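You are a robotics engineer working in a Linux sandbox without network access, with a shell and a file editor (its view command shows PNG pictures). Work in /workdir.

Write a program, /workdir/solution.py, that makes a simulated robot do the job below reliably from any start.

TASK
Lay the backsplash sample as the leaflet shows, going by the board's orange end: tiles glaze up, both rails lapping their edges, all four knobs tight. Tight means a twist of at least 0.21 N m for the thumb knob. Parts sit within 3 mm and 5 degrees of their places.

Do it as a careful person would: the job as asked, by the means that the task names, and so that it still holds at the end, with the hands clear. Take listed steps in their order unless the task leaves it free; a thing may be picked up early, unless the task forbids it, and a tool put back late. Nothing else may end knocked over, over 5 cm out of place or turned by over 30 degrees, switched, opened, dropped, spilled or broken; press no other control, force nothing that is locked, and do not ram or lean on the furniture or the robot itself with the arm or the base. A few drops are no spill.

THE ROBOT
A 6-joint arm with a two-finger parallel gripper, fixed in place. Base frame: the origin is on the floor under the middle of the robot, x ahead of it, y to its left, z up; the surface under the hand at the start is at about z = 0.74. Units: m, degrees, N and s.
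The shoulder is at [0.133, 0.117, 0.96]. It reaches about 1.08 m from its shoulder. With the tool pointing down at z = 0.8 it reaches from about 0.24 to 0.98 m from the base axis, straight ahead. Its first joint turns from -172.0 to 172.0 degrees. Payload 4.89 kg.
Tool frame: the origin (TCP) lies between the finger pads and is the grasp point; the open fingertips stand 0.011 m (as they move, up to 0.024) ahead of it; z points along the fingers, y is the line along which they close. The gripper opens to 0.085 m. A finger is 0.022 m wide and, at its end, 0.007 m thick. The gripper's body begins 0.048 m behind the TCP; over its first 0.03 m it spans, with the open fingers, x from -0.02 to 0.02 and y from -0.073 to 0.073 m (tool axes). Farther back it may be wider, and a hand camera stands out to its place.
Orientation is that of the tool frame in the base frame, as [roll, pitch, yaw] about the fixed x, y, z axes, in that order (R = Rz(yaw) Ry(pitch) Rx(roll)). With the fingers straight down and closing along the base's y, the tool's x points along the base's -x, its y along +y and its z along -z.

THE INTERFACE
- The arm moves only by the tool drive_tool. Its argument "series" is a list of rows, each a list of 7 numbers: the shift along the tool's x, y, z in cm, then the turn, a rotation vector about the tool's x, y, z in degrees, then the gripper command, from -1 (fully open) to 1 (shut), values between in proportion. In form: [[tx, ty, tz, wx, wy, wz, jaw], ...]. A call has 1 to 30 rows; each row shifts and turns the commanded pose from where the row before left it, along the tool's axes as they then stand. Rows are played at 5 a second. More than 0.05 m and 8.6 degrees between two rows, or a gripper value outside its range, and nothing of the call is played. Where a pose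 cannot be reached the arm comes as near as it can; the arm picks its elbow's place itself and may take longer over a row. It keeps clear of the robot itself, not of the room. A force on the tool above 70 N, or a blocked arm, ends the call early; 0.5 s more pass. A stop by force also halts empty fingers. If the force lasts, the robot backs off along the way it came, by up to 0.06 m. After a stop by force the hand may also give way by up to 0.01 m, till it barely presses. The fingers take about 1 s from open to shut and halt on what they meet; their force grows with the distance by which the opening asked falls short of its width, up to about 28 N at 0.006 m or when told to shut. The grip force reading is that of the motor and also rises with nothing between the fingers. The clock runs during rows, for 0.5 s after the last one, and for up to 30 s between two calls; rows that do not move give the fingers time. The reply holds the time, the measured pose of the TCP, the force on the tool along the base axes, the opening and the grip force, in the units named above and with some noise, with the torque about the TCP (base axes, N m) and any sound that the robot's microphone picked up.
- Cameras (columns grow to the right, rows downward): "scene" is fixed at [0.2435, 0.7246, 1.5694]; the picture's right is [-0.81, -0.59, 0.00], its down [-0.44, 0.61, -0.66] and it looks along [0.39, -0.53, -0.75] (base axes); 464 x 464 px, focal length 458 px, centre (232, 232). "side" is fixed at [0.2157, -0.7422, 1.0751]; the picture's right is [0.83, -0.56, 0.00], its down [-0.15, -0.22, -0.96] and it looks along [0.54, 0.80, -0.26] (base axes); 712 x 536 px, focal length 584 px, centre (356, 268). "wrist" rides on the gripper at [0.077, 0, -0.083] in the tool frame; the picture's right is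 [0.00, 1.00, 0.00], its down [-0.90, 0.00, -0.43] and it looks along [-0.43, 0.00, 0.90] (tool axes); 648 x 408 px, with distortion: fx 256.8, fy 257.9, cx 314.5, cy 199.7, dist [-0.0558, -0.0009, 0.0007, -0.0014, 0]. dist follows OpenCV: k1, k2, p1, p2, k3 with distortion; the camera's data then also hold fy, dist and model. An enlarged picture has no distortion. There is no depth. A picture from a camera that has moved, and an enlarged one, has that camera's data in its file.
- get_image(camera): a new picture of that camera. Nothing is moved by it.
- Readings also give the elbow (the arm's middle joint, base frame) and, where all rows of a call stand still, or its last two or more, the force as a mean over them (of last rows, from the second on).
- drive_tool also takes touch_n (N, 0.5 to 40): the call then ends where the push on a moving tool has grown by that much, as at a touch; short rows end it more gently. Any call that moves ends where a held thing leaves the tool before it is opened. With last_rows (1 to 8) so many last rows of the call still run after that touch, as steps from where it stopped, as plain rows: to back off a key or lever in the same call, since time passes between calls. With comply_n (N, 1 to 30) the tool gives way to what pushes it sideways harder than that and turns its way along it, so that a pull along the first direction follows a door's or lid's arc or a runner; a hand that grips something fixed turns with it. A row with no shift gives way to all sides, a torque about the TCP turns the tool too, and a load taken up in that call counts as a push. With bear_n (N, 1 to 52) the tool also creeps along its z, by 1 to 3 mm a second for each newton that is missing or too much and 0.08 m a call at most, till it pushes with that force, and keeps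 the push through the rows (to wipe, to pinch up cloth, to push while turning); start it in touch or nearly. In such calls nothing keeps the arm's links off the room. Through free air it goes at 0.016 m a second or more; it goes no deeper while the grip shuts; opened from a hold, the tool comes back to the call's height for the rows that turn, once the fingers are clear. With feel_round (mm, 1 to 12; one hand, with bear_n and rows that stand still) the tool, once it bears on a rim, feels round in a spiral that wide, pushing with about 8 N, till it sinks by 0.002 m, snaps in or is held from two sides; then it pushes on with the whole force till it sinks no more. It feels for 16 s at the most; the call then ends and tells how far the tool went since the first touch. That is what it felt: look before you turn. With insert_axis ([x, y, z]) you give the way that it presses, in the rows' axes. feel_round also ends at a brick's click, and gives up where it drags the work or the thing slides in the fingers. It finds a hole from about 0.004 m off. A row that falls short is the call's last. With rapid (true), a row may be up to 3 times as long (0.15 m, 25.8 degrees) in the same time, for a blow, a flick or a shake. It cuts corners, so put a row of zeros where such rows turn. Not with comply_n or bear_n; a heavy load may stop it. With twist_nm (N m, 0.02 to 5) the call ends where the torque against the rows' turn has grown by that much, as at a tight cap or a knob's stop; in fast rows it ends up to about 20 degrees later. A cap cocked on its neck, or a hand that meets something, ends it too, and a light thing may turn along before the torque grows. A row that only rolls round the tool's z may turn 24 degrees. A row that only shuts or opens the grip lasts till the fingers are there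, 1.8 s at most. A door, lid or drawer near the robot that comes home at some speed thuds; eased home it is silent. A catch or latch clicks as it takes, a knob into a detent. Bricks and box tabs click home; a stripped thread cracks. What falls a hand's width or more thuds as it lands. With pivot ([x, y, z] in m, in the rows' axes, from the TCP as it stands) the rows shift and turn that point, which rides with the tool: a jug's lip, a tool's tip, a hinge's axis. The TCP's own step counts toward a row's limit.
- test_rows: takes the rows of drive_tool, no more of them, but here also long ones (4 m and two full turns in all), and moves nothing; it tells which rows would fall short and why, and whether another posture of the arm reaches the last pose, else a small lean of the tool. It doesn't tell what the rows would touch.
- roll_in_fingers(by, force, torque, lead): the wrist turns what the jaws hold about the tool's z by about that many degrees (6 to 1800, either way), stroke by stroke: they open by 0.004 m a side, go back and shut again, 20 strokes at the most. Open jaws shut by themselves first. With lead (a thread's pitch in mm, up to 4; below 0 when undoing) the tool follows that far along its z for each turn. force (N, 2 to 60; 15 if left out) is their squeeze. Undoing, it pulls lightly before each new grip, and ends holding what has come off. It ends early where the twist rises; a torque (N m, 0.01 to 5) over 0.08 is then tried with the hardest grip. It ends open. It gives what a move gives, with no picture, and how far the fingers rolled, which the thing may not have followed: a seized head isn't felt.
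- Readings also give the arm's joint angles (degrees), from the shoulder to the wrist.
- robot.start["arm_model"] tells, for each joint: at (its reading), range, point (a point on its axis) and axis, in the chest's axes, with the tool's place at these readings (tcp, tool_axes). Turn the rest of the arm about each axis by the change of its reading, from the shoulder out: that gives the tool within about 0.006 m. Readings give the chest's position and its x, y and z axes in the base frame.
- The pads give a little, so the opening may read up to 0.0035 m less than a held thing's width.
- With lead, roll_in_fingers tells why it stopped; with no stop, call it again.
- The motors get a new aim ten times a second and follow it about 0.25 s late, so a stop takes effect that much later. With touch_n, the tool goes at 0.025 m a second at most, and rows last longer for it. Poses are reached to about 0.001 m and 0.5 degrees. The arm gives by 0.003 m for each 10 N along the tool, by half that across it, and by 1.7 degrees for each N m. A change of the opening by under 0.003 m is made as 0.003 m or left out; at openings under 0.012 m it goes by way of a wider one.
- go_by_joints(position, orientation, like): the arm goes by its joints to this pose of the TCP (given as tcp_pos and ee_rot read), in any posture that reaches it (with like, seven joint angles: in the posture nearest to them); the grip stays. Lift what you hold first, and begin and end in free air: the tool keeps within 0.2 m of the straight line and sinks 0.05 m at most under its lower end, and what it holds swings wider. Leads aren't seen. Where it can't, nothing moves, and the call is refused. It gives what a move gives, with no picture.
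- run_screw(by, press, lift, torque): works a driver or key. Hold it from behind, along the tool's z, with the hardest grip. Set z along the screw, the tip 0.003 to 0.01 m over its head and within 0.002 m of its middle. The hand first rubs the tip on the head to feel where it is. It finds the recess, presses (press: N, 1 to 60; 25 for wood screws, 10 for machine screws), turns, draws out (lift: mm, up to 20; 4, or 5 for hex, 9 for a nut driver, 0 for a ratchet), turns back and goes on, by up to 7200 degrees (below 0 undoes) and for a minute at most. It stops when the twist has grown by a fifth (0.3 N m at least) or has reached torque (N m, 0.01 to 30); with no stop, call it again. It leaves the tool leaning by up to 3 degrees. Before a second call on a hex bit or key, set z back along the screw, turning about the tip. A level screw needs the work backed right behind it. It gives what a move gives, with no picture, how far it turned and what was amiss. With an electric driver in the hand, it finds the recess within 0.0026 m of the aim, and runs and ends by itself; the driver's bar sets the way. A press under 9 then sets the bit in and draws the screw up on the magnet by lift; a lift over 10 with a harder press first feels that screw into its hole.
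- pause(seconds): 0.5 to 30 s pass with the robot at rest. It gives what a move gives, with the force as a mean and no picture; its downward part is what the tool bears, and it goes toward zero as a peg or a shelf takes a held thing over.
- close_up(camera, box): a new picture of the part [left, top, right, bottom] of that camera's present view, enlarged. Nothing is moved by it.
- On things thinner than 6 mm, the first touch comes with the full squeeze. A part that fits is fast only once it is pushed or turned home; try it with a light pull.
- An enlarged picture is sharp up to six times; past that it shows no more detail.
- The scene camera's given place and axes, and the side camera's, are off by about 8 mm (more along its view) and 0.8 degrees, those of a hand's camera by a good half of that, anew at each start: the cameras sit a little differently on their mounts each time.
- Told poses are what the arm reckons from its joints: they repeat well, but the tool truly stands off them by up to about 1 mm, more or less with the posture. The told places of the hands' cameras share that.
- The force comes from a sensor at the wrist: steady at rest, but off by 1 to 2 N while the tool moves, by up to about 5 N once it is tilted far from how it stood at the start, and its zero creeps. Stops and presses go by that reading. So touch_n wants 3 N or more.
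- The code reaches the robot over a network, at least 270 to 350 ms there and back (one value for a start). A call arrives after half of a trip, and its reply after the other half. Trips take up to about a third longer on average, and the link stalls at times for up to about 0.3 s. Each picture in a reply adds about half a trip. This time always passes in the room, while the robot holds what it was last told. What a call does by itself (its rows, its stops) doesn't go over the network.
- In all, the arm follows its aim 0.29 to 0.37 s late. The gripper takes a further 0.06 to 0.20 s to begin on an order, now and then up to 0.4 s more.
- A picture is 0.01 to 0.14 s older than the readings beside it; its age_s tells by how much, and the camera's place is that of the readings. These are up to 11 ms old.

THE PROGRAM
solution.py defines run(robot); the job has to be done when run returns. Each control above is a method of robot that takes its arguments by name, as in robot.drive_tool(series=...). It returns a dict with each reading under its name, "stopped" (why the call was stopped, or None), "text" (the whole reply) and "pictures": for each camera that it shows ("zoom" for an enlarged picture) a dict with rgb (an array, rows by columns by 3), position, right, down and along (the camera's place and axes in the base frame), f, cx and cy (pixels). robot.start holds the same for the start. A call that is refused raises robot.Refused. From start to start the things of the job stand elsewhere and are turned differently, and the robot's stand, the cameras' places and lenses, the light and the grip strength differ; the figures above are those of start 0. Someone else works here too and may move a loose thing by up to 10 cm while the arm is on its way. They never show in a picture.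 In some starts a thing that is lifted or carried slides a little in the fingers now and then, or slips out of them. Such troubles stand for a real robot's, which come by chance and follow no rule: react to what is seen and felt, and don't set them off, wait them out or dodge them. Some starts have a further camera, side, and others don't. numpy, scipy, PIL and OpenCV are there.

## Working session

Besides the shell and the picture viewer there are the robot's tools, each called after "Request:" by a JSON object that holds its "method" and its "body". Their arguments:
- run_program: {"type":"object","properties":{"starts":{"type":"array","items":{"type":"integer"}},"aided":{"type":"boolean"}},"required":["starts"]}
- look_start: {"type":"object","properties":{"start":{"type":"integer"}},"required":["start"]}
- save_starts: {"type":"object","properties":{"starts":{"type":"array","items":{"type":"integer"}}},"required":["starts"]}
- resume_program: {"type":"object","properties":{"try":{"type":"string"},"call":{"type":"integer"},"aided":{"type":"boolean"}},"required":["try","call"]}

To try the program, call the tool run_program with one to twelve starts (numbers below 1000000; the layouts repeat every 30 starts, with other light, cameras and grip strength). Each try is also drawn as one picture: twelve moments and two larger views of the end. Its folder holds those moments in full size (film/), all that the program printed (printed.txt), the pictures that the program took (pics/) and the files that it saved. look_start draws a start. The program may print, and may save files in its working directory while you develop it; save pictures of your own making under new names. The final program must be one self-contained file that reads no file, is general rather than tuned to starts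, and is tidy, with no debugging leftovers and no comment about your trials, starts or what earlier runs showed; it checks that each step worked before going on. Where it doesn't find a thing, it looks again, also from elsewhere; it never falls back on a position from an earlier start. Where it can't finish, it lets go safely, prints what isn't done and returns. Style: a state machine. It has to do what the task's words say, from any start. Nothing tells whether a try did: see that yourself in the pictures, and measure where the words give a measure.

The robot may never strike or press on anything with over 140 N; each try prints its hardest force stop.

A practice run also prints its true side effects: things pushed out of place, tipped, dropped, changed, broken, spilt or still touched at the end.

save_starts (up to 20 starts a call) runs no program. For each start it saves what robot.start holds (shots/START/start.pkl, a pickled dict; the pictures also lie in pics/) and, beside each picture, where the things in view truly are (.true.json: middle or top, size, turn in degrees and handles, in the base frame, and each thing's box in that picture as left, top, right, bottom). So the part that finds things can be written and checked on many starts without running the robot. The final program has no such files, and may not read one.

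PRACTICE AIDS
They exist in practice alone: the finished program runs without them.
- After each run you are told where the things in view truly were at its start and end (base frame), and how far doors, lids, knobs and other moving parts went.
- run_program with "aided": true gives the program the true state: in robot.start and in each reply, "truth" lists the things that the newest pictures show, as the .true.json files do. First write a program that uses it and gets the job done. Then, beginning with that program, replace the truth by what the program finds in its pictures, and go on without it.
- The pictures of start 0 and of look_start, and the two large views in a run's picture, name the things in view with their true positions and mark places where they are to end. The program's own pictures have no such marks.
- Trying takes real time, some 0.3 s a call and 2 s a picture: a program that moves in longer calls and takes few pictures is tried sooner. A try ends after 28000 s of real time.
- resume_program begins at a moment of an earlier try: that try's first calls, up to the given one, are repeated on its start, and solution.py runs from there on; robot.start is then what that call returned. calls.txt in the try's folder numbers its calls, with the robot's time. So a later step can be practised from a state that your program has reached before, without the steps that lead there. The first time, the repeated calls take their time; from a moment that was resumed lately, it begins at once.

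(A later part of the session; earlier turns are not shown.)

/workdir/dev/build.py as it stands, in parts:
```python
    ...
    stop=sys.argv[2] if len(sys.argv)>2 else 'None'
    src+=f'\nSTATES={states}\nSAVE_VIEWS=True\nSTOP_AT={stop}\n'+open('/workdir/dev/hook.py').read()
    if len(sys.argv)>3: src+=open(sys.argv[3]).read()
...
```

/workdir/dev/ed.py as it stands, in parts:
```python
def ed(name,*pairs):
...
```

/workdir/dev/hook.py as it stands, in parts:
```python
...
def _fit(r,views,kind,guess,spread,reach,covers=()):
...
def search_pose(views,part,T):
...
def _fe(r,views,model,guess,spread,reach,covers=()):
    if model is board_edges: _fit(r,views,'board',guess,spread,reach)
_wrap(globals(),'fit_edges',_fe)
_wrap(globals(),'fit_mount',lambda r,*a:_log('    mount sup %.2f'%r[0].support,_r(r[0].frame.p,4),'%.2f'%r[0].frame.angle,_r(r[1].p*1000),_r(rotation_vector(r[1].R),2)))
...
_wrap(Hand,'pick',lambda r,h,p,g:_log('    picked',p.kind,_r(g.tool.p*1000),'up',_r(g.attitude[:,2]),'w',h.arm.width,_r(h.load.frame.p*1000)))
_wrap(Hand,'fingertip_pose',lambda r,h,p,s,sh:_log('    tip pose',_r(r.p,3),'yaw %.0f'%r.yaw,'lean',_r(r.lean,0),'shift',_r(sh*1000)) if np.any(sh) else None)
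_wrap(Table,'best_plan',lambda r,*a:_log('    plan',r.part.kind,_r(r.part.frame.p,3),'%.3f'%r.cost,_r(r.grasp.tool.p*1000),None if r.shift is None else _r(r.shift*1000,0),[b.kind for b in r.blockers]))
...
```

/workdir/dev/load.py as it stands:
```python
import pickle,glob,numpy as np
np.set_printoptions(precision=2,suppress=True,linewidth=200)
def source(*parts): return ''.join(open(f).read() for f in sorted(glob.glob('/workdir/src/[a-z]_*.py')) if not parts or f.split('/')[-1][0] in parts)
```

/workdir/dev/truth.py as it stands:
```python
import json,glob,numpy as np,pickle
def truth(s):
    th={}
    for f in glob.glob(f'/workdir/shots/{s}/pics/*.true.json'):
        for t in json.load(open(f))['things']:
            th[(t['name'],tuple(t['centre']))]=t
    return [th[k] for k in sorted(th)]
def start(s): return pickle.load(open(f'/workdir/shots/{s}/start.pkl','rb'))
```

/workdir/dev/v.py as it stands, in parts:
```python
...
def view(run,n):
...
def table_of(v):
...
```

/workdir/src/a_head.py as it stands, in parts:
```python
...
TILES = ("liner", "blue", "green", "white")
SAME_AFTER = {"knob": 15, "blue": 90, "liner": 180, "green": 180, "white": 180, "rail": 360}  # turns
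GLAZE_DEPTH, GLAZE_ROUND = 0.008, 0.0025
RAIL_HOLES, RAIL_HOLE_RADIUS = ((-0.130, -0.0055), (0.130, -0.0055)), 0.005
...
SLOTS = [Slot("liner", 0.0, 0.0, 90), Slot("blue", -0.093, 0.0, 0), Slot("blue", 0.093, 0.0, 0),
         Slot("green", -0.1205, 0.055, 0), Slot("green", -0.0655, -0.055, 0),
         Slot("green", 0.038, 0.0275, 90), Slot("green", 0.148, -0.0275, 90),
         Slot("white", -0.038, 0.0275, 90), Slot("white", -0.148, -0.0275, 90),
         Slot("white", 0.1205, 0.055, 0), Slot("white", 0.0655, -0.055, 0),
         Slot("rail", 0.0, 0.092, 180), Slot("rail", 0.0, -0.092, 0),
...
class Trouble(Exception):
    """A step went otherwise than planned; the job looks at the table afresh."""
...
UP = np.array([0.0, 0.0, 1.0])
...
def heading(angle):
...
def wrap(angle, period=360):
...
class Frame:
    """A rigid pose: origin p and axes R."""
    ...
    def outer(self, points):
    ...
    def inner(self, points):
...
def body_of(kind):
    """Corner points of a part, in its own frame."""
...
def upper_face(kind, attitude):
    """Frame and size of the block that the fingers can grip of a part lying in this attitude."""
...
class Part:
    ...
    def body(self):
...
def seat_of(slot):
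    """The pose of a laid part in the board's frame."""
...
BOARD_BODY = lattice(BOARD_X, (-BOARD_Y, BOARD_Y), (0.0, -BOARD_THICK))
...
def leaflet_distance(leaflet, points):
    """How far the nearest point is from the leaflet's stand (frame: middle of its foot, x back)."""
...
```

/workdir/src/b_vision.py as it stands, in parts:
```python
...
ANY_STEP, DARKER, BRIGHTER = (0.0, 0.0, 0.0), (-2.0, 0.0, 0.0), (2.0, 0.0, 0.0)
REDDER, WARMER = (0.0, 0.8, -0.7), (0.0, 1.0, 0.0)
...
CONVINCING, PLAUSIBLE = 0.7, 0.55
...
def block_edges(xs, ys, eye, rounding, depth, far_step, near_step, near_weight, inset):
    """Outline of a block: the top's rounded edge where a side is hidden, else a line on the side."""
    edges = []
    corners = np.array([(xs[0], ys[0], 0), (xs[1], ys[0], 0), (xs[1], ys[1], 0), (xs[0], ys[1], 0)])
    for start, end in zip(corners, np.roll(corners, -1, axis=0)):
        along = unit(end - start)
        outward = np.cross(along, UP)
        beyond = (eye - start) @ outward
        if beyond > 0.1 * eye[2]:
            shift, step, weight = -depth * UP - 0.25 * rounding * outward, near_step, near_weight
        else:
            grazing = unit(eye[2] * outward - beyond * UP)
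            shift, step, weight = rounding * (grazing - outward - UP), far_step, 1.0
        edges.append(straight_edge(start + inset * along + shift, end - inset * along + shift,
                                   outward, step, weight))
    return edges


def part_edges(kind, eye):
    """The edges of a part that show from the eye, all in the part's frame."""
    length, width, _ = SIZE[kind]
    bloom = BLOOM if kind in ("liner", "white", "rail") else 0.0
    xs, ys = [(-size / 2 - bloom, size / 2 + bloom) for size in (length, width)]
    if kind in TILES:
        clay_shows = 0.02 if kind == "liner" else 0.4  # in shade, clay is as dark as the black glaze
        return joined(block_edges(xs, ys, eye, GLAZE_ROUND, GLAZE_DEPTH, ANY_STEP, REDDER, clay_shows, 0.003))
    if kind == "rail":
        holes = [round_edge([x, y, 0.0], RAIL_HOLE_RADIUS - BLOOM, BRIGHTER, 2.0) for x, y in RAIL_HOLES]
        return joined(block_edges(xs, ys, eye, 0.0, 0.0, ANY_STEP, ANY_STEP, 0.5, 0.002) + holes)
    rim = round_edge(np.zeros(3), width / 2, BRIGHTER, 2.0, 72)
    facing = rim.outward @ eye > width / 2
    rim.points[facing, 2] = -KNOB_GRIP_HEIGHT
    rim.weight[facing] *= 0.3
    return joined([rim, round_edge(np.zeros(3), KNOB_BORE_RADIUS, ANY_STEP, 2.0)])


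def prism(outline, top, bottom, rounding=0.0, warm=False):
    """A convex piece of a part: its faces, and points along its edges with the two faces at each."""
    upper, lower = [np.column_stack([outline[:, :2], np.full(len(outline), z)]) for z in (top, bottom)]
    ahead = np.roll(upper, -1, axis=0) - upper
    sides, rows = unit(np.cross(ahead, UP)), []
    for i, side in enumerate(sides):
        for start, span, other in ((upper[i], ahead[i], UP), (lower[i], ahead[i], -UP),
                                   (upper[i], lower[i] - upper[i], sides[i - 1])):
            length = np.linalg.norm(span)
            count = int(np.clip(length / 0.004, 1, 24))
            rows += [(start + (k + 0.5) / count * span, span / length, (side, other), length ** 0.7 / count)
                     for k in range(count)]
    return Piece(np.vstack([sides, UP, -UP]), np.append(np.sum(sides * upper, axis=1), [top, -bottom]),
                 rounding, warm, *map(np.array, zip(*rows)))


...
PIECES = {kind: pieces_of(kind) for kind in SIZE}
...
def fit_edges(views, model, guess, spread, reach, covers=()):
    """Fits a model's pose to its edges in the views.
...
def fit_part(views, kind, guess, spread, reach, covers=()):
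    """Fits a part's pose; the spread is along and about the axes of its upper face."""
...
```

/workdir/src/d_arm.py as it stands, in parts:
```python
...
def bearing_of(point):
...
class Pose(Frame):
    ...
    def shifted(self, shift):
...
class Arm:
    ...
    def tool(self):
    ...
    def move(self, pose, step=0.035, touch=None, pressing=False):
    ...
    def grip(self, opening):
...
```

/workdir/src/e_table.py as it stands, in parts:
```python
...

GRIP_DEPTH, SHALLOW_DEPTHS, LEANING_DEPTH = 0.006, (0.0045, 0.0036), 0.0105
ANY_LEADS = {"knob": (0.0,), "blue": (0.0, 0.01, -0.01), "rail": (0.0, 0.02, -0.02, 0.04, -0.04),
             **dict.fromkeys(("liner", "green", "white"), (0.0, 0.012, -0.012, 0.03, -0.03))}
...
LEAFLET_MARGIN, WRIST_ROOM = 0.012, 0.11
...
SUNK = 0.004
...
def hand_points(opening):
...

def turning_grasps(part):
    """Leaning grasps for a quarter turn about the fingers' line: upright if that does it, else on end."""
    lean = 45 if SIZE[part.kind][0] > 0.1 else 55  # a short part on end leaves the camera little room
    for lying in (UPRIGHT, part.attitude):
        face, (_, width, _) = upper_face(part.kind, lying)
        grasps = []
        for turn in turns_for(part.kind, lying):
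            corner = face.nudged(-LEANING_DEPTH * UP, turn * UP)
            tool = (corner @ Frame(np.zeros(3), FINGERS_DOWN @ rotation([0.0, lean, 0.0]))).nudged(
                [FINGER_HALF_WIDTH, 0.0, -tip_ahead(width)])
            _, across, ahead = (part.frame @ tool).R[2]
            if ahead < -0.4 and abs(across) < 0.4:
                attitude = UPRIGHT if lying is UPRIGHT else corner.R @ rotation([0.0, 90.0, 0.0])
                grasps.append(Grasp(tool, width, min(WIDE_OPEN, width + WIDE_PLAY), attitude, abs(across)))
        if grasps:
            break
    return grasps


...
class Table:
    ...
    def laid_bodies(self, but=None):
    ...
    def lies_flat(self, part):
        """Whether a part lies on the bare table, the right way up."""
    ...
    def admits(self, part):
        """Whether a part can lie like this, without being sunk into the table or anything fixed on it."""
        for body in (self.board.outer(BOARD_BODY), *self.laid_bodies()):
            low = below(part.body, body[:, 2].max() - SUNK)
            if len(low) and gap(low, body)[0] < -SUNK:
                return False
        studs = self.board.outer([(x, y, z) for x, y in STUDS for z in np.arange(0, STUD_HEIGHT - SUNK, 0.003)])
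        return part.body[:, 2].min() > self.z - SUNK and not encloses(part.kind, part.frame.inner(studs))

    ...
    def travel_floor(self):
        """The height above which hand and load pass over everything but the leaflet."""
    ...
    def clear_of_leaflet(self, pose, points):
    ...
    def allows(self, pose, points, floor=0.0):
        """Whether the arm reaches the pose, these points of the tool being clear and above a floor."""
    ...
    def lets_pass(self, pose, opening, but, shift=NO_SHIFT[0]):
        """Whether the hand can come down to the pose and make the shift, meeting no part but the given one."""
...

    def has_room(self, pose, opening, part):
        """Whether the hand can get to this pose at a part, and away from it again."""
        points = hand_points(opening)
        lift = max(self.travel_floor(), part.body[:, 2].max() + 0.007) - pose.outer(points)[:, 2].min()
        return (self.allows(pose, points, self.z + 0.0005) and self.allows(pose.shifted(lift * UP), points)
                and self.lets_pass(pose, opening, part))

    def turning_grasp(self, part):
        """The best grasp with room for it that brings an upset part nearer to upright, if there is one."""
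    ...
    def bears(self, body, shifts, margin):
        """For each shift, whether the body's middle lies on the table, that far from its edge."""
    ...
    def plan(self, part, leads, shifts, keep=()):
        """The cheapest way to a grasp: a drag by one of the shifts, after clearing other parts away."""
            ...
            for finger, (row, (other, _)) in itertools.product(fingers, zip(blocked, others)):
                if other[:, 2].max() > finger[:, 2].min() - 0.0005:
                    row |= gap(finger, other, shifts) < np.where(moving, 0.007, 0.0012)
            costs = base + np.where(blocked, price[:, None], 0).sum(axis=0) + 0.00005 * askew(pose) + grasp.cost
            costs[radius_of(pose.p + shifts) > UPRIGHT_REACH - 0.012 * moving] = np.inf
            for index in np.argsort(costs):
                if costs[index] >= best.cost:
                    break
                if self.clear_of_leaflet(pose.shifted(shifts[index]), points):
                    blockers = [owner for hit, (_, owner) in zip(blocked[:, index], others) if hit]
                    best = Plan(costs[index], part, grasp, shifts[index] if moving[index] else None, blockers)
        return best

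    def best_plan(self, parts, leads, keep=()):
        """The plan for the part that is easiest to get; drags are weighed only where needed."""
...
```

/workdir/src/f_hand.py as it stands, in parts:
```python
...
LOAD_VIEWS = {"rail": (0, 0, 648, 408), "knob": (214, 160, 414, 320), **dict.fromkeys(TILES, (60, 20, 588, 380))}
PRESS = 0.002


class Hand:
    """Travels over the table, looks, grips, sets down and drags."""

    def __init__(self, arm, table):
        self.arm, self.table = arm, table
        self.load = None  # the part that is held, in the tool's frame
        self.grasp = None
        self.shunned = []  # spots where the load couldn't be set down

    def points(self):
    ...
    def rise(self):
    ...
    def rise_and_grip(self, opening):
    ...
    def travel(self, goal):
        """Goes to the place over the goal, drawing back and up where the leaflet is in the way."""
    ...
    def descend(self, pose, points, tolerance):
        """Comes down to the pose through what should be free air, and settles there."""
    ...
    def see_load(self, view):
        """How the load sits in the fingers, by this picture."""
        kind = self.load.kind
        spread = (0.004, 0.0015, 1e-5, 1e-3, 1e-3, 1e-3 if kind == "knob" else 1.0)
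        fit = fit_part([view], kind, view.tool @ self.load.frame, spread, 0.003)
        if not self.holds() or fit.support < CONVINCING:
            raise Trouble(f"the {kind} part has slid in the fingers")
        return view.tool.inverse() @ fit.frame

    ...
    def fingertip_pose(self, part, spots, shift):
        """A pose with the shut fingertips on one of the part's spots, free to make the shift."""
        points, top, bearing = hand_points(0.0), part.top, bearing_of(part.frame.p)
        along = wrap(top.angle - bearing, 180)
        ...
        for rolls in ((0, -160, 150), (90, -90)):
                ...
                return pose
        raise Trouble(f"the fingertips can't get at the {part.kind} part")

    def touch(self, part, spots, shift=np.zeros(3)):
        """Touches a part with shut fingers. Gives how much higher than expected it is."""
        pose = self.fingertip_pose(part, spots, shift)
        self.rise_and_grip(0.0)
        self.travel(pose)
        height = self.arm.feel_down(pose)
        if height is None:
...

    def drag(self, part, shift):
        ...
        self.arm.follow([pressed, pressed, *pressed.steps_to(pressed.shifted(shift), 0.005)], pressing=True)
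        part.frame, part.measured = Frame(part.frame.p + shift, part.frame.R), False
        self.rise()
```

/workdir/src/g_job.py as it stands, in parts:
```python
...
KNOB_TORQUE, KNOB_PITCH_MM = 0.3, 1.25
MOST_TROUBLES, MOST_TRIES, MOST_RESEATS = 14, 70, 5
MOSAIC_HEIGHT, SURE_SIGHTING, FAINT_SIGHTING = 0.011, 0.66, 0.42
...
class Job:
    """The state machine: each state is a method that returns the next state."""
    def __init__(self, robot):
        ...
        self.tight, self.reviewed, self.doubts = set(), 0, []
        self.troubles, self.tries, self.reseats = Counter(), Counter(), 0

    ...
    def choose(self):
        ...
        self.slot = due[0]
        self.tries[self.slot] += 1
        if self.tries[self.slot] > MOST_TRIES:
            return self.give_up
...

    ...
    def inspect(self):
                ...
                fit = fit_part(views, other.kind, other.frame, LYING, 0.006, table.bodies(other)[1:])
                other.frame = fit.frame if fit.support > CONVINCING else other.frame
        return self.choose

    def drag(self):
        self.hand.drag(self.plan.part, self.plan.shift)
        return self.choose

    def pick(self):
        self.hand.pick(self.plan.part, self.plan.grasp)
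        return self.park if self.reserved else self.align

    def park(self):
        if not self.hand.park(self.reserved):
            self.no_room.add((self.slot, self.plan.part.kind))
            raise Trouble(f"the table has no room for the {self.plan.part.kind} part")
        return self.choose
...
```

```bash
cd /workdir && cat dev/sim.py; for r in runs/019*; do echo $r $(grep -c TROUBLE $r/log.txt) $(tail -1 $r/log.txt | cut -c1-40); grep TROUBLE $r/log.txt | cut -c1-110 | head -10; done 2>/dev/null | head -70
```

```text
# offline planner check: no vision, instant moves
import sys; sys.path.insert(0,'/workdir/dev')
from load import *
from truth import truth
import time
exec(source())
class FakeArm(Arm):
    def __init__(s): s.opening=WIDE_OPEN; s.pose=s.aim=Pose([.5,0,1.05],0); s.w=WIDE_OPEN; s.bad=0
    width=property(lambda s:s.w); tool=property(lambda s:s.pose)
    def follow(s,poses,touch=None,pressing=False):
        s.bad+=sum(not p.within_reach() for p in poses); s.pose=poses[-1]; return False
    def grip(s,o): s.opening=s.w=o
    def wait(s,t): pass
    def feel_down(s,pose,beyond=0): s.pose=pose; return 0.0
    def look(s,box): return None
    def settle(s,*a): pass
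import os; UPSET=float(os.environ.get('UPSET',0))
class Sim(Job):
    def __init__(s,layout,seed):
        global Arm
        s.rng=rng=np.random.default_rng(seed*100+layout); s.ev=[]; s.upset_done=set()
        A=Arm; globals()['Arm']=lambda r:FakeArm(); Job.__init__(s,None); globals()['Arm']=A
        T=s.table
        for t in truth(layout):
            n=t['name']; x,y,_=t['centre']; a=t['yaw']+(90 if t['size'][1]>t['size'][0]*1.2 else 0)
            if 'board' in n: T.board=level(x,y,.76,a).nudged([.01,0,0]); continue
            k={'blac':'liner','blue':'blue','gree':'green','whit':'white','edge':'rail','thum':'knob'}[n[:4]]
            T.loose.append(Part(k,level(x,y,.74+SIZE[k][2],a+(180*rng.integers(2) if k=='rail' else 0))))
        bx,by=T.board.p[:2]; fx=min(bx-.27,min(p.body[:,0].min() for p in T.loose)-.01)
        T.outline=np.float32([[fx,by-.72],[fx+.72,by-.72],[fx+.72,by+.68],[fx,by+.68]])
        for _ in range(200):
            T.leaflet=level(bx+rng.uniform(.18,.25),by+rng.uniform(-.1,.06),.74,rng.uniform(-8,8))
            if all(gap(T.leaflet.outer(LEAFLET_BODY),b)[0]>.01 for b in T.bodies()): break
        while sum(p.kind=='knob' for p in T.loose)<4:
            p=Part('knob',level(bx+rng.uniform(-.25,-.14),by+rng.uniform(-.2,0),.757))
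            if all(gap(p.body,b)[0]>.02 for b in T.bodies()) and gap(p.body,T.board_body())[0]>.035: T.loose.append(p)
        s.moves=sorted(rng.integers(0,6,3).tolist()) if seed else []
        s.calibrated=s.mapped=True
    def meddle(s):
        T=s.table
        for _ in range(200):
            p=T.loose[s.rng.integers(len(T.loose))]; d=s.rng.uniform(.04,.1)*heading(s.rng.uniform(0,360))
            q=Part(p.kind,Frame(p.frame.p+d,p.frame.R).nudged([0,0,0],s.rng.uniform(-20,20)*UP))
            if all(gap(q.body,b)[0]>.01 for b,_ in T.obstacles(p)) and all(T.bears(c[None],NO_SHIFT,0.0)[0] for c in q.body) and radius_of(q.frame.p)<max(.95,radius_of(p.frame.p)):
                p.frame=q.frame; return
    def upset_one(s):
        T,k=s.table,s.slot.kind; s.upset_done.add(s.slot)
        for _ in range(300):
            ups={'knob':[-UP,heading(0)],'liner':[-UP,heading(90),heading(270)],'rail':[-UP,heading(90)]}.get(k,[-UP])
            q=resting(k,attitude_of(ups[s.rng.integers(len(ups))]),*(T.board.p[:2]+s.rng.uniform(-.45,.45,2)),T.z,s.rng.uniform(0,360))
            if all(gap(q.body,b)[0]>.002 for b,_ in T.obstacles()) and all(T.bears(c[None],NO_SHIFT,0.0)[0] for c in q.body) and radius_of(q.frame.p)<.9:
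                T.loose.append(q); s.ev.append('U'+k[0]); return True
    def survey(s): s.mapped=True; return s.choose
    def pull_board(s):
        T=s.table; x,y=max(STUDS,key=lambda st:radius_of(T.board.outer([*st,0.]))); far=T.board.outer([x,y,0])
        T.board=Frame(T.board.p+(radius_of(far)-UPRIGHT_REACH+.004)*heading(bearing_of(far)+180),T.board.R); s.ev.append('pull'); return s.choose
    def review(s): s.reviewed=len(s.table.laid); return s.choose
    def inspect(s):
        p=s.plan.part
        for e in ((-.12,.12) if p.kind=='rail' else (0,)): s.hand.look_at(p.frame.outer([e,0,0]))
        p.measured=True; return s.choose
    def drag(s): s.ev.append('d'+s.plan.part.kind[0]); return Job.drag(s)
    def park(s): s.ev.append('P'+s.plan.part.kind[0]); return Job.park(s)
    def pick(s):
        p,g=s.plan.part,s.plan.grasp; s.hand.travel(grasp_pose(p,g)); s.arm.pose=grasp_pose(p,g); s.arm.opening=0; s.arm.w=g.width; s.hand.grasp=g
        s.hand.load=Part(p.kind,s.arm.pose.inverse()@p.frame); s.table.loose.remove(p)
        return s.park if s.reserved else s.align
    def align(s):
        s.hand.travel(s.seat_pose()); s.hand.release()
        if UPSET and s.slot not in s.upset_done and s.rng.random()<UPSET and s.upset_one(): return s.choose
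        s.upset_done.add(s.slot); s.table.laid.append(s.slot); s.tight.add(s.slot)
        while s.moves and s.moves[0]<len(s.table.laid): s.moves.pop(0); s.meddle()
        return s.choose
    def finish(s): s.ev.append('OK')
    def give_up(s): s.ev.append('FAIL')
def one(a):
    import io,contextlib
    t=time.time(); J=Sim(*a); o=io.StringIO()
    with contextlib.redirect_stdout(o): J.run()
    return a,J.ev[-12:],J.arm.bad,sorted(set(o.getvalue().splitlines())),round(time.time()-t)
if __name__=='__main__':
    from multiprocessing import Pool
    import os; print(os.cpu_count())
    jobs=[(l,s) for s in range(int(sys.argv[1]),int(sys.argv[2])) for l in range(30)]
    with Pool() as P:
        for a,ev,bad,msg,t in P.imap(one,jobs):
            if len(jobs)<=30 or msg or bad or ev[-1]!='OK': print(a,' '.join(ev),bad or '',msg or '',t,flush=True)
runs/019_start120 1 2163.8 END laid 17 tight 4 board [0.780
  390.4 TROUBLE align the green part has slid in the fingers w 0.05
runs/019_start121 1 2241.2 END laid 17 tight 4 board [0.813
  151.4 TROUBLE pick the white part isn't in the fingers as it should be w 0.0
runs/019_start123 2 2161.2 END laid 17 tight 4 board [0.699
  151.4 TROUBLE pick the blue part is no longer in its place w 0.0565
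  224.1 TROUBLE align stopped in row 20: the held thing left the tool; the commanded pose is now the measured 
runs/019_start125 5 2846.5 END laid 17 tight 4 board [0.852
  473.9 TROUBLE align the green part has slid in the fingers w 0.05
  898.4 TROUBLE align the green part has slid in the fingers w 0.05
 1005.7 TROUBLE align the green part has slid in the fingers w 0.05
 1139.9 TROUBLE align stopped in row 6: the held thing left the tool; the commanded pose is now the measured o
 1291.7 TROUBLE align stopped in row 11: the held thing left the tool; the commanded pose is now the measured 
runs/019_start126 10 4079.7 END laid 17 tight 4 board [0.857
  525.0 TROUBLE align the green part has slid in the fingers w 0.05
  657.6 TROUBLE align the green part has slid in the fingers w 0.05
  826.4 TROUBLE align the green part has slid in the fingers w 0.05
 1045.6 TROUBLE align something is in the way under the hand w 0.05
 1190.2 TROUBLE align the green part has slid in the fingers w 0.05
 1343.1 TROUBLE align the green part has slid in the fingers w 0.05
 1468.1 TROUBLE align the green part has slid in the fingers w 0.05
 1669.8 TROUBLE align the green part has slid in the fingers w 0.05
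 1912.9 TROUBLE align the green part has slid in the fingers w 0.05
 2475.8 TROUBLE align the green part has slid in the fingers w 0.05
runs/019_start131 2 2249.0 END laid 17 tight 4 board [0.722
  306.4 TROUBLE align the green part has slid in the fingers w 0.0499
  548.0 TROUBLE pick the green part is no longer in its place w 0.0564
runs/019_start132 18 2714.7 END laid 11 tight 0 board [0.841
  521.4 TROUBLE align the green part has slid in the fingers w 0.05
  958.5 TROUBLE align the white part has slid in the fingers w 0.05
 1063.9 TROUBLE align the white part has slid in the fingers w 0.05
 1382.0 TROUBLE align stopped in row 20: the held thing left the tool; the commanded pose is now the measured 
 1473.9 TROUBLE pick out of reach, approached as far as the arm can w 0.0853
 1565.8 TROUBLE pick out of reach, approached as far as the arm can w 0.0853
 1657.0 TROUBLE pick out of reach, approached as far as the arm can w 0.0853
 1746.8 TROUBLE pick out of reach, approached as far as the arm can w 0.0853
 1840.3 TROUBLE pick out of reach, approached as far as the arm can w 0.0853
 1936.7 TROUBLE pick out of reach, approached as far as the arm can w 0.0853
runs/019_start139 1 2251.2 END laid 17 tight 4 board [0.851
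  325.6 TROUBLE pick the rail part is no longer in its place w 0.0405
runs/019_start142 1 2357.8 END laid 17 tight 4 board [0.845
  467.6 TROUBLE align stopped in row 5: the held thing left the tool; the commanded pose is now the measured o
runs/019_start146 4 2614.1 END laid 17 tight 4 board [0.655
  308.2 TROUBLE align the green part has slid in the fingers w 0.05
  849.2 TROUBLE align stopped in row 16: the held thing left the tool; the commanded pose is now the measured 
 1370.0 TROUBLE align the rail part has slid in the fingers w 0.0373
 1379.0 TROUBLE recover stopped in row 3: the held thing left the tool; the commanded pose is now the measured
```

```bash
cd /workdir && grep -n "TROUBLE\|plan rail\|search rail\|^ *[0-9.]* survey" runs/017_start106/log.txt | sed -n 8,34p | cut -c1-190; cat dev/ed.py; sed -n '/rail part has slid/,+6p' runs/019_start146/log.txt | cut -c1-200; grep -B14 "rail part has slid" runs/019_start146/log.txt | cut -c1-200
```

```text
141:  542.8 TROUBLE pick the blue part isn't in the fingers as it should be w 0.0
143:  544.8 survey 2 blue call 229
145:  546.4 TROUBLE survey stopped in row 4: the held thing left the tool; the commanded pose is now the measured one w 0.0
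147:  548.4 survey 2 blue call 231
229:  809.3 TROUBLE align DEVDROP green at [0.672, -0.051, 0.823] w 0.0623
231:  811.3 survey 4 green call 345
314: 1090.9 TROUBLE align DEVDROP green at [0.602, 0.332, 0.823] w 0.0623
316: 1092.9 survey 6 green call 460
327: 1182.1     search rail v [140, 141, 142, 143] sup 0.78 from [0.56, 0.118, 0.797] 93 to [0.5612, 0.1154, 0.7687] -89.7 up [0.0, -0.66, -0.75] low 0.4
332: 1182.1     plan rail [0.568, 0.115, 0.752] 0.070 [0.0, -5.5, -34.8] [-10.0, 12.0, 0.0] []
336: 1203.4 TROUBLE drag the rail part isn't felt in its place w 0.0
338: 1205.4 survey 6 green call 494
349: 1298.2     search rail v [154, 155, 156, 157] sup 0.72 from [0.568, 0.112, 0.78] 90 to [0.5612, 0.1152, 0.768] -89.7 up [0.0, -0.66, -0.75] low -0.2
354: 1298.2     plan rail [0.568, 0.115, 0.752] 0.070 [0.0, -5.5, -34.8] [-10.0, 12.0, 0.0] []
358: 1320.2 TROUBLE drag the rail part isn't felt in its place w 0.0
360: 1322.2 survey 6 green call 529
371: 1414.0     search rail v [168, 169, 170, 171] sup 0.82 from [0.568, 0.076, 0.78] 91 to [0.5612, 0.0745, 0.7689] -89.7 up [0.0, -0.67, -0.74] low 0.6
376: 1414.0     plan rail [0.569, 0.074, 0.753] 0.070 [0.0, -5.5, -34.8] [-12.0, 10.0, 0.0] []
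380: 1434.6 TROUBLE drag the rail part isn't felt in its place w 0.0
382: 1436.6 survey 6 green call 564
393: 1530.4     search rail v [182, 183, 184, 185] sup 0.76 from [0.568, 0.116, 0.78] 89 to [0.5614, 0.1148, 0.7678] -89.7 up [0.0, -0.66, -0.75] low -0.2
398: 1530.4     plan rail [0.568, 0.115, 0.751] 0.070 [0.0, -5.5, -34.8] [-10.0, 12.0, 0.0] []
402: 1552.4 TROUBLE drag the rail part isn't felt in its place w 0.0
404: 1554.4 survey 6 green call 599
415: 1647.2     search rail v [196, 197, 198, 199] sup 0.72 from [0.568, 0.112, 0.78] 90 to [0.5662, 0.1069, 0.7826] 90.3 up [-0.0, -0.29, -0.96] low 19.7
420: 1647.2     plan rail [0.567, 0.107, 0.765] 0.031 [0.0, -5.5, -37.5] None []
423: 1669.2 TROUBLE pick the rail part isn't in the fingers as it should be w 0.0
def ed(name,*pairs):
    import glob
    p=glob.glob(f'/workdir/src/{name}_*.py')[0]; s=open(p).read()
    for a,b in zip(pairs[::2],pairs[1::2]):
        if isinstance(a,tuple):
            i=s.index(a[0]); j=s.index(a[1],i); s=s[:i]+b+s[j:]
        else:
            assert s.count(a)==1,(s.count(a),a); s=s.replace(a,b)
    open(p,'w').write(s)
 1370.0 TROUBLE align the rail part has slid in the fingers w 0.0373
 1370.0 recover 12 rail call 648
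 1377.5     STOP stopped in row 3: the held thing left the tool; the commanded pose is now the measured one [-0.1, -0.6, -0.1] [0.8174, 0.0759, 0.8195]
 1379.0 TROUBLE recover stopped in row 3: the held thing left the tool; the commanded pose is now the measured one w 0.0
 1379.0 recover 12 rail call 651
 1381.0 survey 12 rail call 652
 1414.6 find_board 12 rail call 669
 1326.1     fit best rail v [150, 151] sup 1.00 d [1.38, -0.47, -0.0] [-0.0, 0.0, 0.03] at [0.6546, 0.3445, 0.757] -180.0
 1326.1     fit knob v [150, 151] sup 0.91 d [-1.75, -0.58, 0.0] [-0.0, -0.0, 0.0] at [0.4863, 0.2734, 0.757] 0.0
 1326.1 choose 12 rail call 623
 1326.1 make_plan 12 rail call 623
 1326.1     plan rail [0.655, 0.344, 0.757] 0.022 [40.0, -0.0, 16.8] None []
 1326.1 pick 12 rail call 623
 1331.7     fit rail v [152] sup 1.00 d [-0.27, 0.11, 0.0] [0.0, -0.0, -0.11] at [0.6549, 0.3444, 0.757] 179.9
 1339.5     settle [-0.16, 0.16, 0.05] max 0.36
 1343.5     picked rail [40.0, -0.0, 16.8] up [0.0, 0.0, 1.0] w 0.0344 [-40.0, 0.0, 17.5]
 1343.5 align 12 rail call 632
 1348.4     fit rail v [153] sup 0.74 d [-0.14, 0.16, 0.0] [-0.0, -0.0, -1.39] at [0.5691, 0.1055, 0.8117] -94.8
 1348.4     fit board v [153] sup 1.00 d [-0.0, -0.01, 0.0] [-0.0, 0.0, 0.0] at [0.6558, 0.1046, 0.76] -91.0
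 1370.0     settle [-0.54, 0.32, -0.04] max 0.97
 1370.0     fit rail v [154] sup 0.37 d [-1.96, -0.72, -0.0] [-0.0, 0.0, -0.66] at [0.5625, 0.1085, 0.8065] -91.6
 1370.0 TROUBLE align the rail part has slid in the fingers w 0.0373
```

```bash
cd /workdir && cat > /tmp/s2.py <<'E'
import glob,re,sys
for d in sorted(glob.glob('/workdir/runs/'+sys.argv[1])):
    st=None; out=[]
    for l in open(d+'/log.txt'):
        m=re.match(r'\s*(\S+) (\w+) (\d+) (\w+) call',l)
        if m: st=m[2]; kind=m[4]
        m=re.search(r'feel (\S+) xy',l)
        if m and st in('lower','park','thread','recover'): out.append(f'{st[0]}{kind[0]}:{m[1][:4]}')
        if 'TROUBLE' in l and 'left the tool' in l: out.append('DROP'+kind[0])
    print(d[-3:],' '.join(out))
E
python /tmp/s2.py '019*'; python dev/v.py 2 1 0 0 '019_start146:153,154'
```

```text
120 ll:-0.2 lb:-0.2 lb:0.1 rg:-0.1 lr:0.12 lr:0.52 tk:-0.8 tk:-1.4 tk:-1.1 tk:-1.0
121 ll:-0.1 pb:0.2 lb:0.3 pb:-0.0 lb:0.4 lr:0.22 lr:0.22 tk:-0.6 tk:-1.0 tk:-1.2 tk:-0.9
123 ll:0.2 DROPb pb:2.04 lb:-0.1 lb:0.6 lr:0.34 lr:0.44 tk:-1.0 tk:-1.0 tk:-1.1 tk:-1.1
125 ll:-0.2 pb:0.2 lb:-0.2 pb:0.12 lb:-0.1 rg:3.62 rg:0.3 rg:2.6 DROPw DROPw lr:0.01 lr:0.01 tk:-1.0 tk:-0.8 tk:-0.8 tk:-0.9
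126 ll:0.2 lb:0.1 pb:0.1 lb:0.1 rg:-0.1 rg:0.0 rg:0.0 rg:0.4 rg:0.0 rg:-0.1 rg:0.0 rg:-0.0 rg:0.1 rg:0.4 lr:0.42 lr:0.52 tk:-1.1 tk:-0.8 tk:-0.9 tk:-0.7
131 ll:2.5 lb:0.29 lb:-0.2 rg:-0.0 lr:0.11 lr:0.21 tk:-1.0 tk:-1.0 tk:-1.0 tk:-0.9
132 ll:0.2 pb:-0.1 lb:0.1 pb:0.1 lb:0.4 rg:0.2 rw:7.0 rw:7.32 DROPr
139 ll:-0.0 lb:0.2 pb:0.6 pb:-0.2 lb:0.4 lr:0.12 lr:0.22 tk:-0.7 tk:-0.7 tk:-0.9 tk:-1.1
142 ll:2.7 lb:0.2 pb:-0.1 lb:-0.0 DROPg lr:0.02 lr:0.12 tk:-1.1 tk:-0.8 tk:-0.8 tk:-1.0
146 ll:0.2 lb:0.1 lb:0.0 rg:0.56 DROPw pw:-0.3 lr:0.42 DROPr pr:-0.6 lr:0.42 tk:-1.1 tk:-1.1 tk:-1.2 tk:0.8
```

View /tmp/m.png

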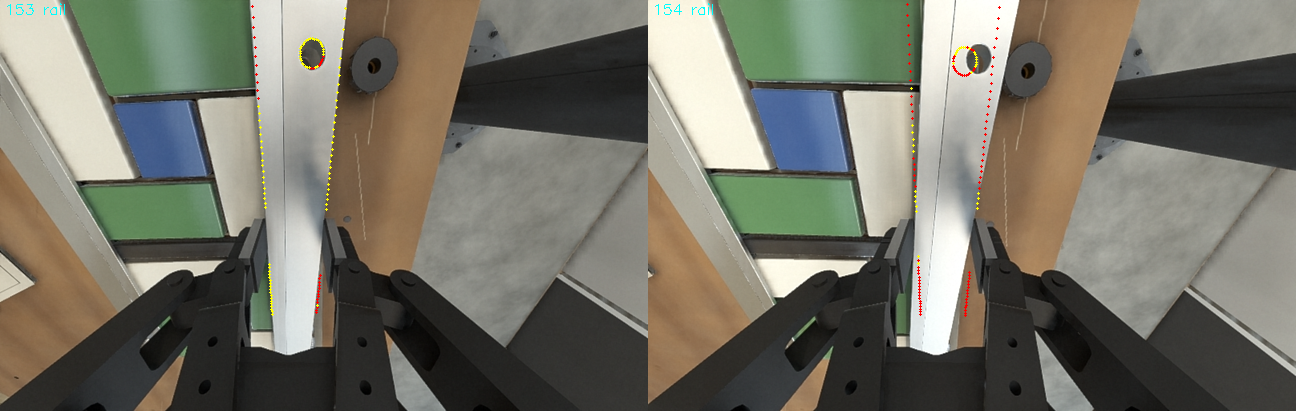

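```bash
cd /workdir && rm -rf src_bak4 && cp -r src src_bak4 && cat > /tmp/e1.py <<'E'
import sys; sys.path.insert(0,'/workdir/dev')
from ed import ed
ed('a',"GLAZE_DEPTH, GLAZE_ROUND = 0.008, 0.0025","GLAZE_DEPTH, GLAZE_ROUND, CLAY_SHOWS_FROM = 0.008, 0.0025, 0.007")
ed('b',"-depth * UP - 0.25 * rounding * outward, near_step","-depth * UP, near_step",
"GLAZE_ROUND, GLAZE_DEPTH, ANY_STEP, REDDER, clay_shows, 0.003))","GLAZE_ROUND, CLAY_SHOWS_FROM, ANY_STEP, REDDER, clay_shows, 0.003))",
"def prism(outline",'''def held_edges(kind, eye):
    """A held part's edges. A tile's nearer ones count for more: its far end is easily taken for a rib."""
    edges = part_edges(kind, eye)
    distance = np.linalg.norm(edges.points - eye, axis=1)
    return edges._replace(weight=edges.weight * (distance.min() / distance) ** (4 if kind in TILES else 0))


def prism(outline''')
ed('e',"GRIP_DEPTH, SHALLOW_DEPTHS, LEANING_DEPTH = 0.006, (0.0045, 0.0036), 0.0105","GRIP_DEPTH, SHALLOW_DEPTHS, LEANING_DEPTH = 0.0085, (0.006, 0.0045, 0.0036), 0.0105",
("        for body in (self.board.outer(BOARD_BODY), *self.laid_bodies()):\n","        studs = "),
'''        stuff = np.vstack([piece.points + share * (piece.points.mean(axis=0) - piece.points)
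                           for piece in PIECES[part.kind] for share in (0.0, 0.5)])
        stuff = self.board.inner(part.frame.outer(stuff))
        for box in (BOARD_BODY, *[seat_of(slot).outer(body_of(slot.kind)) for slot in self.laid]):
            if ((stuff > box.min(axis=0) + [SUNK, SUNK, -1]) & (stuff < box.max(axis=0) - SUNK)).all(axis=1).any():
                return False
''',
('    def has_room(self, pose, opening, part):','    def turning_grasp'),
'''    def can_reach(self, pose, points, part):
        """Whether the arm can come down to this pose at a part, and lift it from there."""
        lift = max(self.travel_floor(), part.body[:, 2].max() + 0.007) - pose.outer(points)[:, 2].min()
        return self.allows(pose, points, self.z + 0.0005) and self.allows(pose.shifted(lift * UP), points)

    def has_room(self, pose, opening, part):
        return self.can_reach(pose, hand_points(opening), part) and self.lets_pass(pose, opening, part)

''',
"if self.clear_of_leaflet(pose.shifted(shifts[index]), points):","if self.can_reach(pose.shifted(shifts[index]), points, part):")
ed('f',"fit = fit_part([view], kind, view.tool @ self.load.frame, spread, 0.003)","fit = fit_edges([view], lambda eye: held_edges(kind, eye), view.tool @ self.load.frame, spread, 0.003)",
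"PRESS = 0.002\n","PRESS, SHOVE, SHOVE_N = 0.002, 0.065, 12\n",
'''"""Travels over the table, looks, grips, sets down and drags."""''','''"""Travels over the table, looks, grips, sets down, drags and shoves."""''',
'''        raise Trouble(f"the fingertips can't get at the {part.kind} part")

    def touch''','''        return None

    def touch''',
'''        pose = self.fingertip_pose(part, spots, shift)
        self.rise''','''        pose = self.fingertip_pose(part, spots, shift)
        if pose is None:
            raise Trouble(f"the fingertips can't get at the {part.kind} part")
        self.rise''',
'''part.frame.R), False
        self.rise()
''','''part.frame.R), False
        self.rise()

    def shove(self, part, attempt):
        """Sweeps the shut fingertips across a part's crest, to tip it out of a pose that gives no grip."""
        table, top, width = self.table, part.top, upper_face(part.kind, part.attitude)[1][1]
        crest = max(top.outer([(0.0, side * width / 2, 0.0) for side in (1, -1)]), key=lambda point: point[2])
        inward = wrap(top.angle - 90 - bearing_of(crest), 180) + bearing_of(crest) + 180
        sweeps = []
        for way in (heading(inward + turn) for turn in (0, 180, 90, -90)):
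            shift, start = SHOVE * way, crest - (max((crest - part.body) @ way) + 0.02) * way
            pose = self.fingertip_pose(part, [top.inner(start - depth * UP) for depth in (0.007, 0.004)], shift)
            if (pose is not None and table.bears(part.body, shift[None], 0.04)[0]
                    and leaflet_distance(table.leaflet, part.body + shift) > LEAFLET_MARGIN):
                sweeps.append((pose, shift))
        if not sweeps:
            raise Trouble(f"the fingertips can't get behind the {part.kind} part")
        pose, shift = sweeps[attempt % len(sweeps)]
        self.rise_and_grip(0.0)
        self.travel(pose)
        self.descend(pose, np.zeros((1, 3)), 0.001)
        self.arm.move(pose.shifted(shift), 0.004, SHOVE_N)
        self.rise()
''')
ed('g',"MOST_TROUBLES, MOST_TRIES, MOST_RESEATS = 14, 70, 5","MOST_TROUBLES, MOST_TRIES, MOST_RESEATS, MOST_ALIGNMENTS = 14, 70, 5, 3",
"self.troubles, self.tries, self.reseats = Counter(), Counter(), 0","self.troubles, self.tries, self.reseats, self.alignments = Counter(), Counter(), 0, 0\n        self.stray_places = []",
'''                other.frame = fit.frame if fit.support > CONVINCING else other.frame
        return self.choose
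''','''                other.frame = fit.frame if fit.support > CONVINCING else other.frame
        if table.lies_flat(part):
            return self.choose
        self.stray_places.append(part.body.mean(axis=0))
        return self.shove if self.times_found() in range(3, 99, 2) else self.choose

    def times_found(self):
        """How often the latest stray part has been measured in the same place, without having been got away."""
        return sum(np.linalg.norm(place - self.stray_places[-1]) < 0.008 for place in self.stray_places)

    def shove(self):
        self.hand.shove(self.plan.part, (self.times_found() - 3) // 2)
        self.mapped = False
        return self.survey
''',
'''        self.hand.pick(self.plan.part, self.plan.grasp)
''','''        self.hand.pick(self.plan.part, self.plan.grasp)
        self.alignments = 0
''',
'''        self.tries[self.slot] += 1
        return self.align if abs(slide).max() > 0.0012 and self.tries[self.slot] < MOST_TRIES else self.lower''',
'''        self.alignments += 1
        return self.align if abs(slide).max() > 0.0012 and self.alignments < MOST_ALIGNMENTS else self.lower''')
import re
p='/workdir/dev/hook.py'; s=open(p).read()
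s=s.replace("""    if model is board_edges: _fit(r,views,'board',guess,spread,reach)""","""    if model is board_edges: _fit(r,views,'board',guess,spread,reach)
    elif 'held_edges' in model.__code__.co_names: _fit(r,views,_J[0].hand.load.kind,guess,spread,reach)""")
s=s.replace("if np.any(sh) else None)","if np.any(sh) and r is not None else None)")
open(p,'w').write(s)
E
python /tmp/e1.py && python dev/build.py dev "lambda J: False" && cat > /tmp/c2.py <<'E'
import sys,time; sys.path.insert(0,'/workdir/dev')
from v import *
for ns in ((154,155,156,157),(168,169,170,171),(182,183,184,185)):
    vs=[view('019_start132',n) for n in ns]; T=table_of(vs[0]); p=[q for q in T.loose if not T.lies_flat(q)][0]
    t=time.time(); f=search_pose(vs,p,T); p.frame=f.frame
    print(f.support,p.body.mean(0),p.frame.angle,p.frame.R[2],time.time()-t)
    print('turning',T.turning_grasp(p))
    try: t=time.time(); pl=T.best_plan([p],ANY_LEADS['rail']); print(pl.cost,pl.shift,pl.grasp.tool.p,time.time()-t)
    except Trouble as e: print(e,time.time()-t)
E
OMP_NUM_THREADS=1 python /tmp/c2.py
```

```text
['align', 'calibrate', 'check', 'check_knob', 'choose', 'drag', 'find_board', 'finish', 'give_up', 'inspect', 'lower', 'make_plan', 'map_parts', 'measure_board', 'park', 'pick', 'pull_board', 'recover', 'review', 'shove', 'survey', 'thread', 'turn_knob']
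2010 lines
0.9646643127121708 [ 0.92 -0.01  0.78] 92.72887278547681 [ 0.01 -0.75  0.66] 12.516977548599243
turning None
no way shows to get at the rail part 1.1171858310699463
0.9685369494816037 [ 0.92 -0.01  0.78] 92.74487677607638 [ 0.01 -0.75  0.66] 11.054287433624268
turning None
no way shows to get at the rail part 1.0471222400665283
0.9762915032538233 [ 0.92 -0.01  0.78] 92.69375167806608 [ 0.01 -0.75  0.66] 8.149525165557861
turning None
no way shows to get at the rail part 0.5388486385345459
```

```bash
cd /workdir && python - <<'E'
import sys; sys.path.insert(0,'/workdir/dev')
from ed import ed
ed('g',('''        self.stray_places.append(part.body.mean(axis=0))''','''    def drag(self):'''),
'''        place = part.body.mean(axis=0)
        self.setbacks = sum(np.linalg.norm(place - other) < 0.008 for other in self.stray_places)
        self.stray_places.append(place)
        return self.shove if self.setbacks and self.setbacks % 2 == 0 else self.choose

    def shove(self):
        """Upsets a fallen part that two attempts have left where it was."""
        self.hand.shove(self.plan.part, self.setbacks // 2 - 1)
        self.mapped = False
        return self.survey

''',"        self.stray_places = []","        self.stray_places, self.setbacks = [], 0")
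E
cat > dev/mkresume.py <<'E'
# mkresume.py RUN VIEW [extra code]: writes /tmp/x_resume.py, which restores the job's memory from a saved view
import sys,pickle,glob,numpy as np
d=pickle.load(open(glob.glob(f'/workdir/runs/{sys.argv[1]}')[0]+'/views/%03d.pkl'%int(sys.argv[2]),'rb'))
fr=lambda f:f'Frame({f[0].tolist()},{f[1].tolist()})'
open('/tmp/x_resume.py','w').write(f'''
_init=Job.__init__
def _ri(J,robot):
    _init(J,robot); T=J.table
    T.board={fr(d['board'])}; T.leaflet={fr(d['leaflet'])}; T.z={float(d['z'])}; J.arm.mount={fr(d['mount'])}
    T.laid=[SLOTS[i] for i in {d['laid']}]; J.calibrated=True; J.slot=SLOTS[{d['slot']}]; J.upset.add(J.slot.kind)
    J.arm.opening=J.arm.width
    {sys.argv[3] if len(sys.argv)>3 else ''}
Job.__init__=_ri
''')
E
python dev/mkresume.py 019_start132 154 "J.stray_places=[np.array([.92,-.008,.782])]*2" && python dev/build.py dev "lambda J: len(J.table.laid)==12 and J.slot==SLOTS[12]" /tmp/x_resume.py && sed -n '636,644p' runs/019_start132/calls.txt | cut -c1-150
```

```text
['align', 'calibrate', 'check', 'check_knob', 'choose', 'drag', 'find_board', 'finish', 'give_up', 'inspect', 'lower', 'make_plan', 'map_parts', 'measure_board', 'park', 'pick', 'pull_board', 'recover', 'review', 'shove', 'survey', 'thread', 'turn_knob']
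2018 lines
636 1373.0 s drive_tool
637 1375.3 s drive_tool
638 1377.1 s drive_tool
639 1382.0 s drive_tool
640 1384.0 s drive_tool
641 1386.7 s drive_tool
642 1391.3 s drive_tool
643 1391.7 s close_up
644 1395.3 s drive_tool
```

Request:
{"method": "resume_program", "body": {"try": "019_start132", "call": 640}}

```text
start 132: the program ran to its end; ended at 2640 s after 422 calls; force stops 0; side effects: splash tile is still touched; picture: runs/020_start132/film.png
truly, at the start (base frame, m): tile sample board middle [0.842, 0.004, 0.764], turned -87.0 degrees; black liner tile middle [0.691, -0.033, 0.746], turned 1.0 degrees; blue square tile middle [1.035, 0.382, 0.746], turned -87.0 degrees; green long tile middle [0.692, 0.378, 0.746], turned -8.0 degrees; green long tile middle [0.683, 0.511, 0.746], turned 14.0 degrees; white long tile middle [0.871, 0.364, 0.746], turned 11.0 degrees; white long tile middle [0.924, 0.501, 0.746], turned -135.0 degrees; blue square tile middle [0.923, -0.404, 0.746], turned 30.0 degrees; white long tile middle [0.675, -0.329, 0.746], turned 2.0 degrees; white long tile middle [0.647, -0.442, 0.746], turned -11.0 degrees; green long tile middle [0.829, -0.323, 0.746], turned 3.0 degrees; green long tile middle [0.812, -0.421, 0.746], turned 22.0 degrees; edge rail middle [0.807, 0.254, 0.748], turned -178.0 degrees; edge rail middle [0.782, -0.25, 0.748], turned -4.0 degrees; thumb knob middle [0.682, 0.17, 0.748], turned 112.0 degrees; thumb knob middle [0.656, 0.094, 0.748], turned -90.0 degrees
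truly, at the end (base frame, m): tile sample board middle [0.842, 0.004, 0.764], turned -87.0 degrees; black liner tile middle [0.842, -0.006, 0.766], turned 93.0 degrees; blue square tile middle [0.846, -0.099, 0.766], turned -87.0 degrees; green long tile middle [0.871, -0.043, 0.766], turned 2.0 degrees; green long tile middle [0.784, 0.057, 0.766], turned 92.0 degrees; white long tile middle [0.868, 0.033, 0.766], turned 3.0 degrees; white long tile middle [0.79, -0.074, 0.766], turned 93.0 degrees; blue square tile middle [0.837, 0.086, 0.766], turned 93.0 degrees; white long tile middle [0.903, -0.123, 0.766], turned 93.0 degrees; white long tile middle [0.807, 0.141, 0.766], turned 3.0 degrees; green long tile middle [0.821, -0.155, 0.766], turned -178.0 degrees; green long tile middle [0.891, 0.118, 0.766], turned -87.0 degrees; edge rail middle [0.934, -0.001, 0.768], turned 93.0 degrees; edge rail middle [0.804, -0.248, 0.748], turned -180.0 degrees; thumb knob middle [0.682, 0.17, 0.748], turned 112.0 degrees; thumb knob middle [0.656, 0.094, 0.748], turned -90.0 degrees
make_plan: no way shows to get at the rail part
make_plan: no way shows to get at the rail part
make_plan: no way shows to get at the rail part
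make_plan: no way shows to get at the rail part
make_plan: no way shows to get at the rail part
pick: the rail part is no longer in its place
dev stop
```

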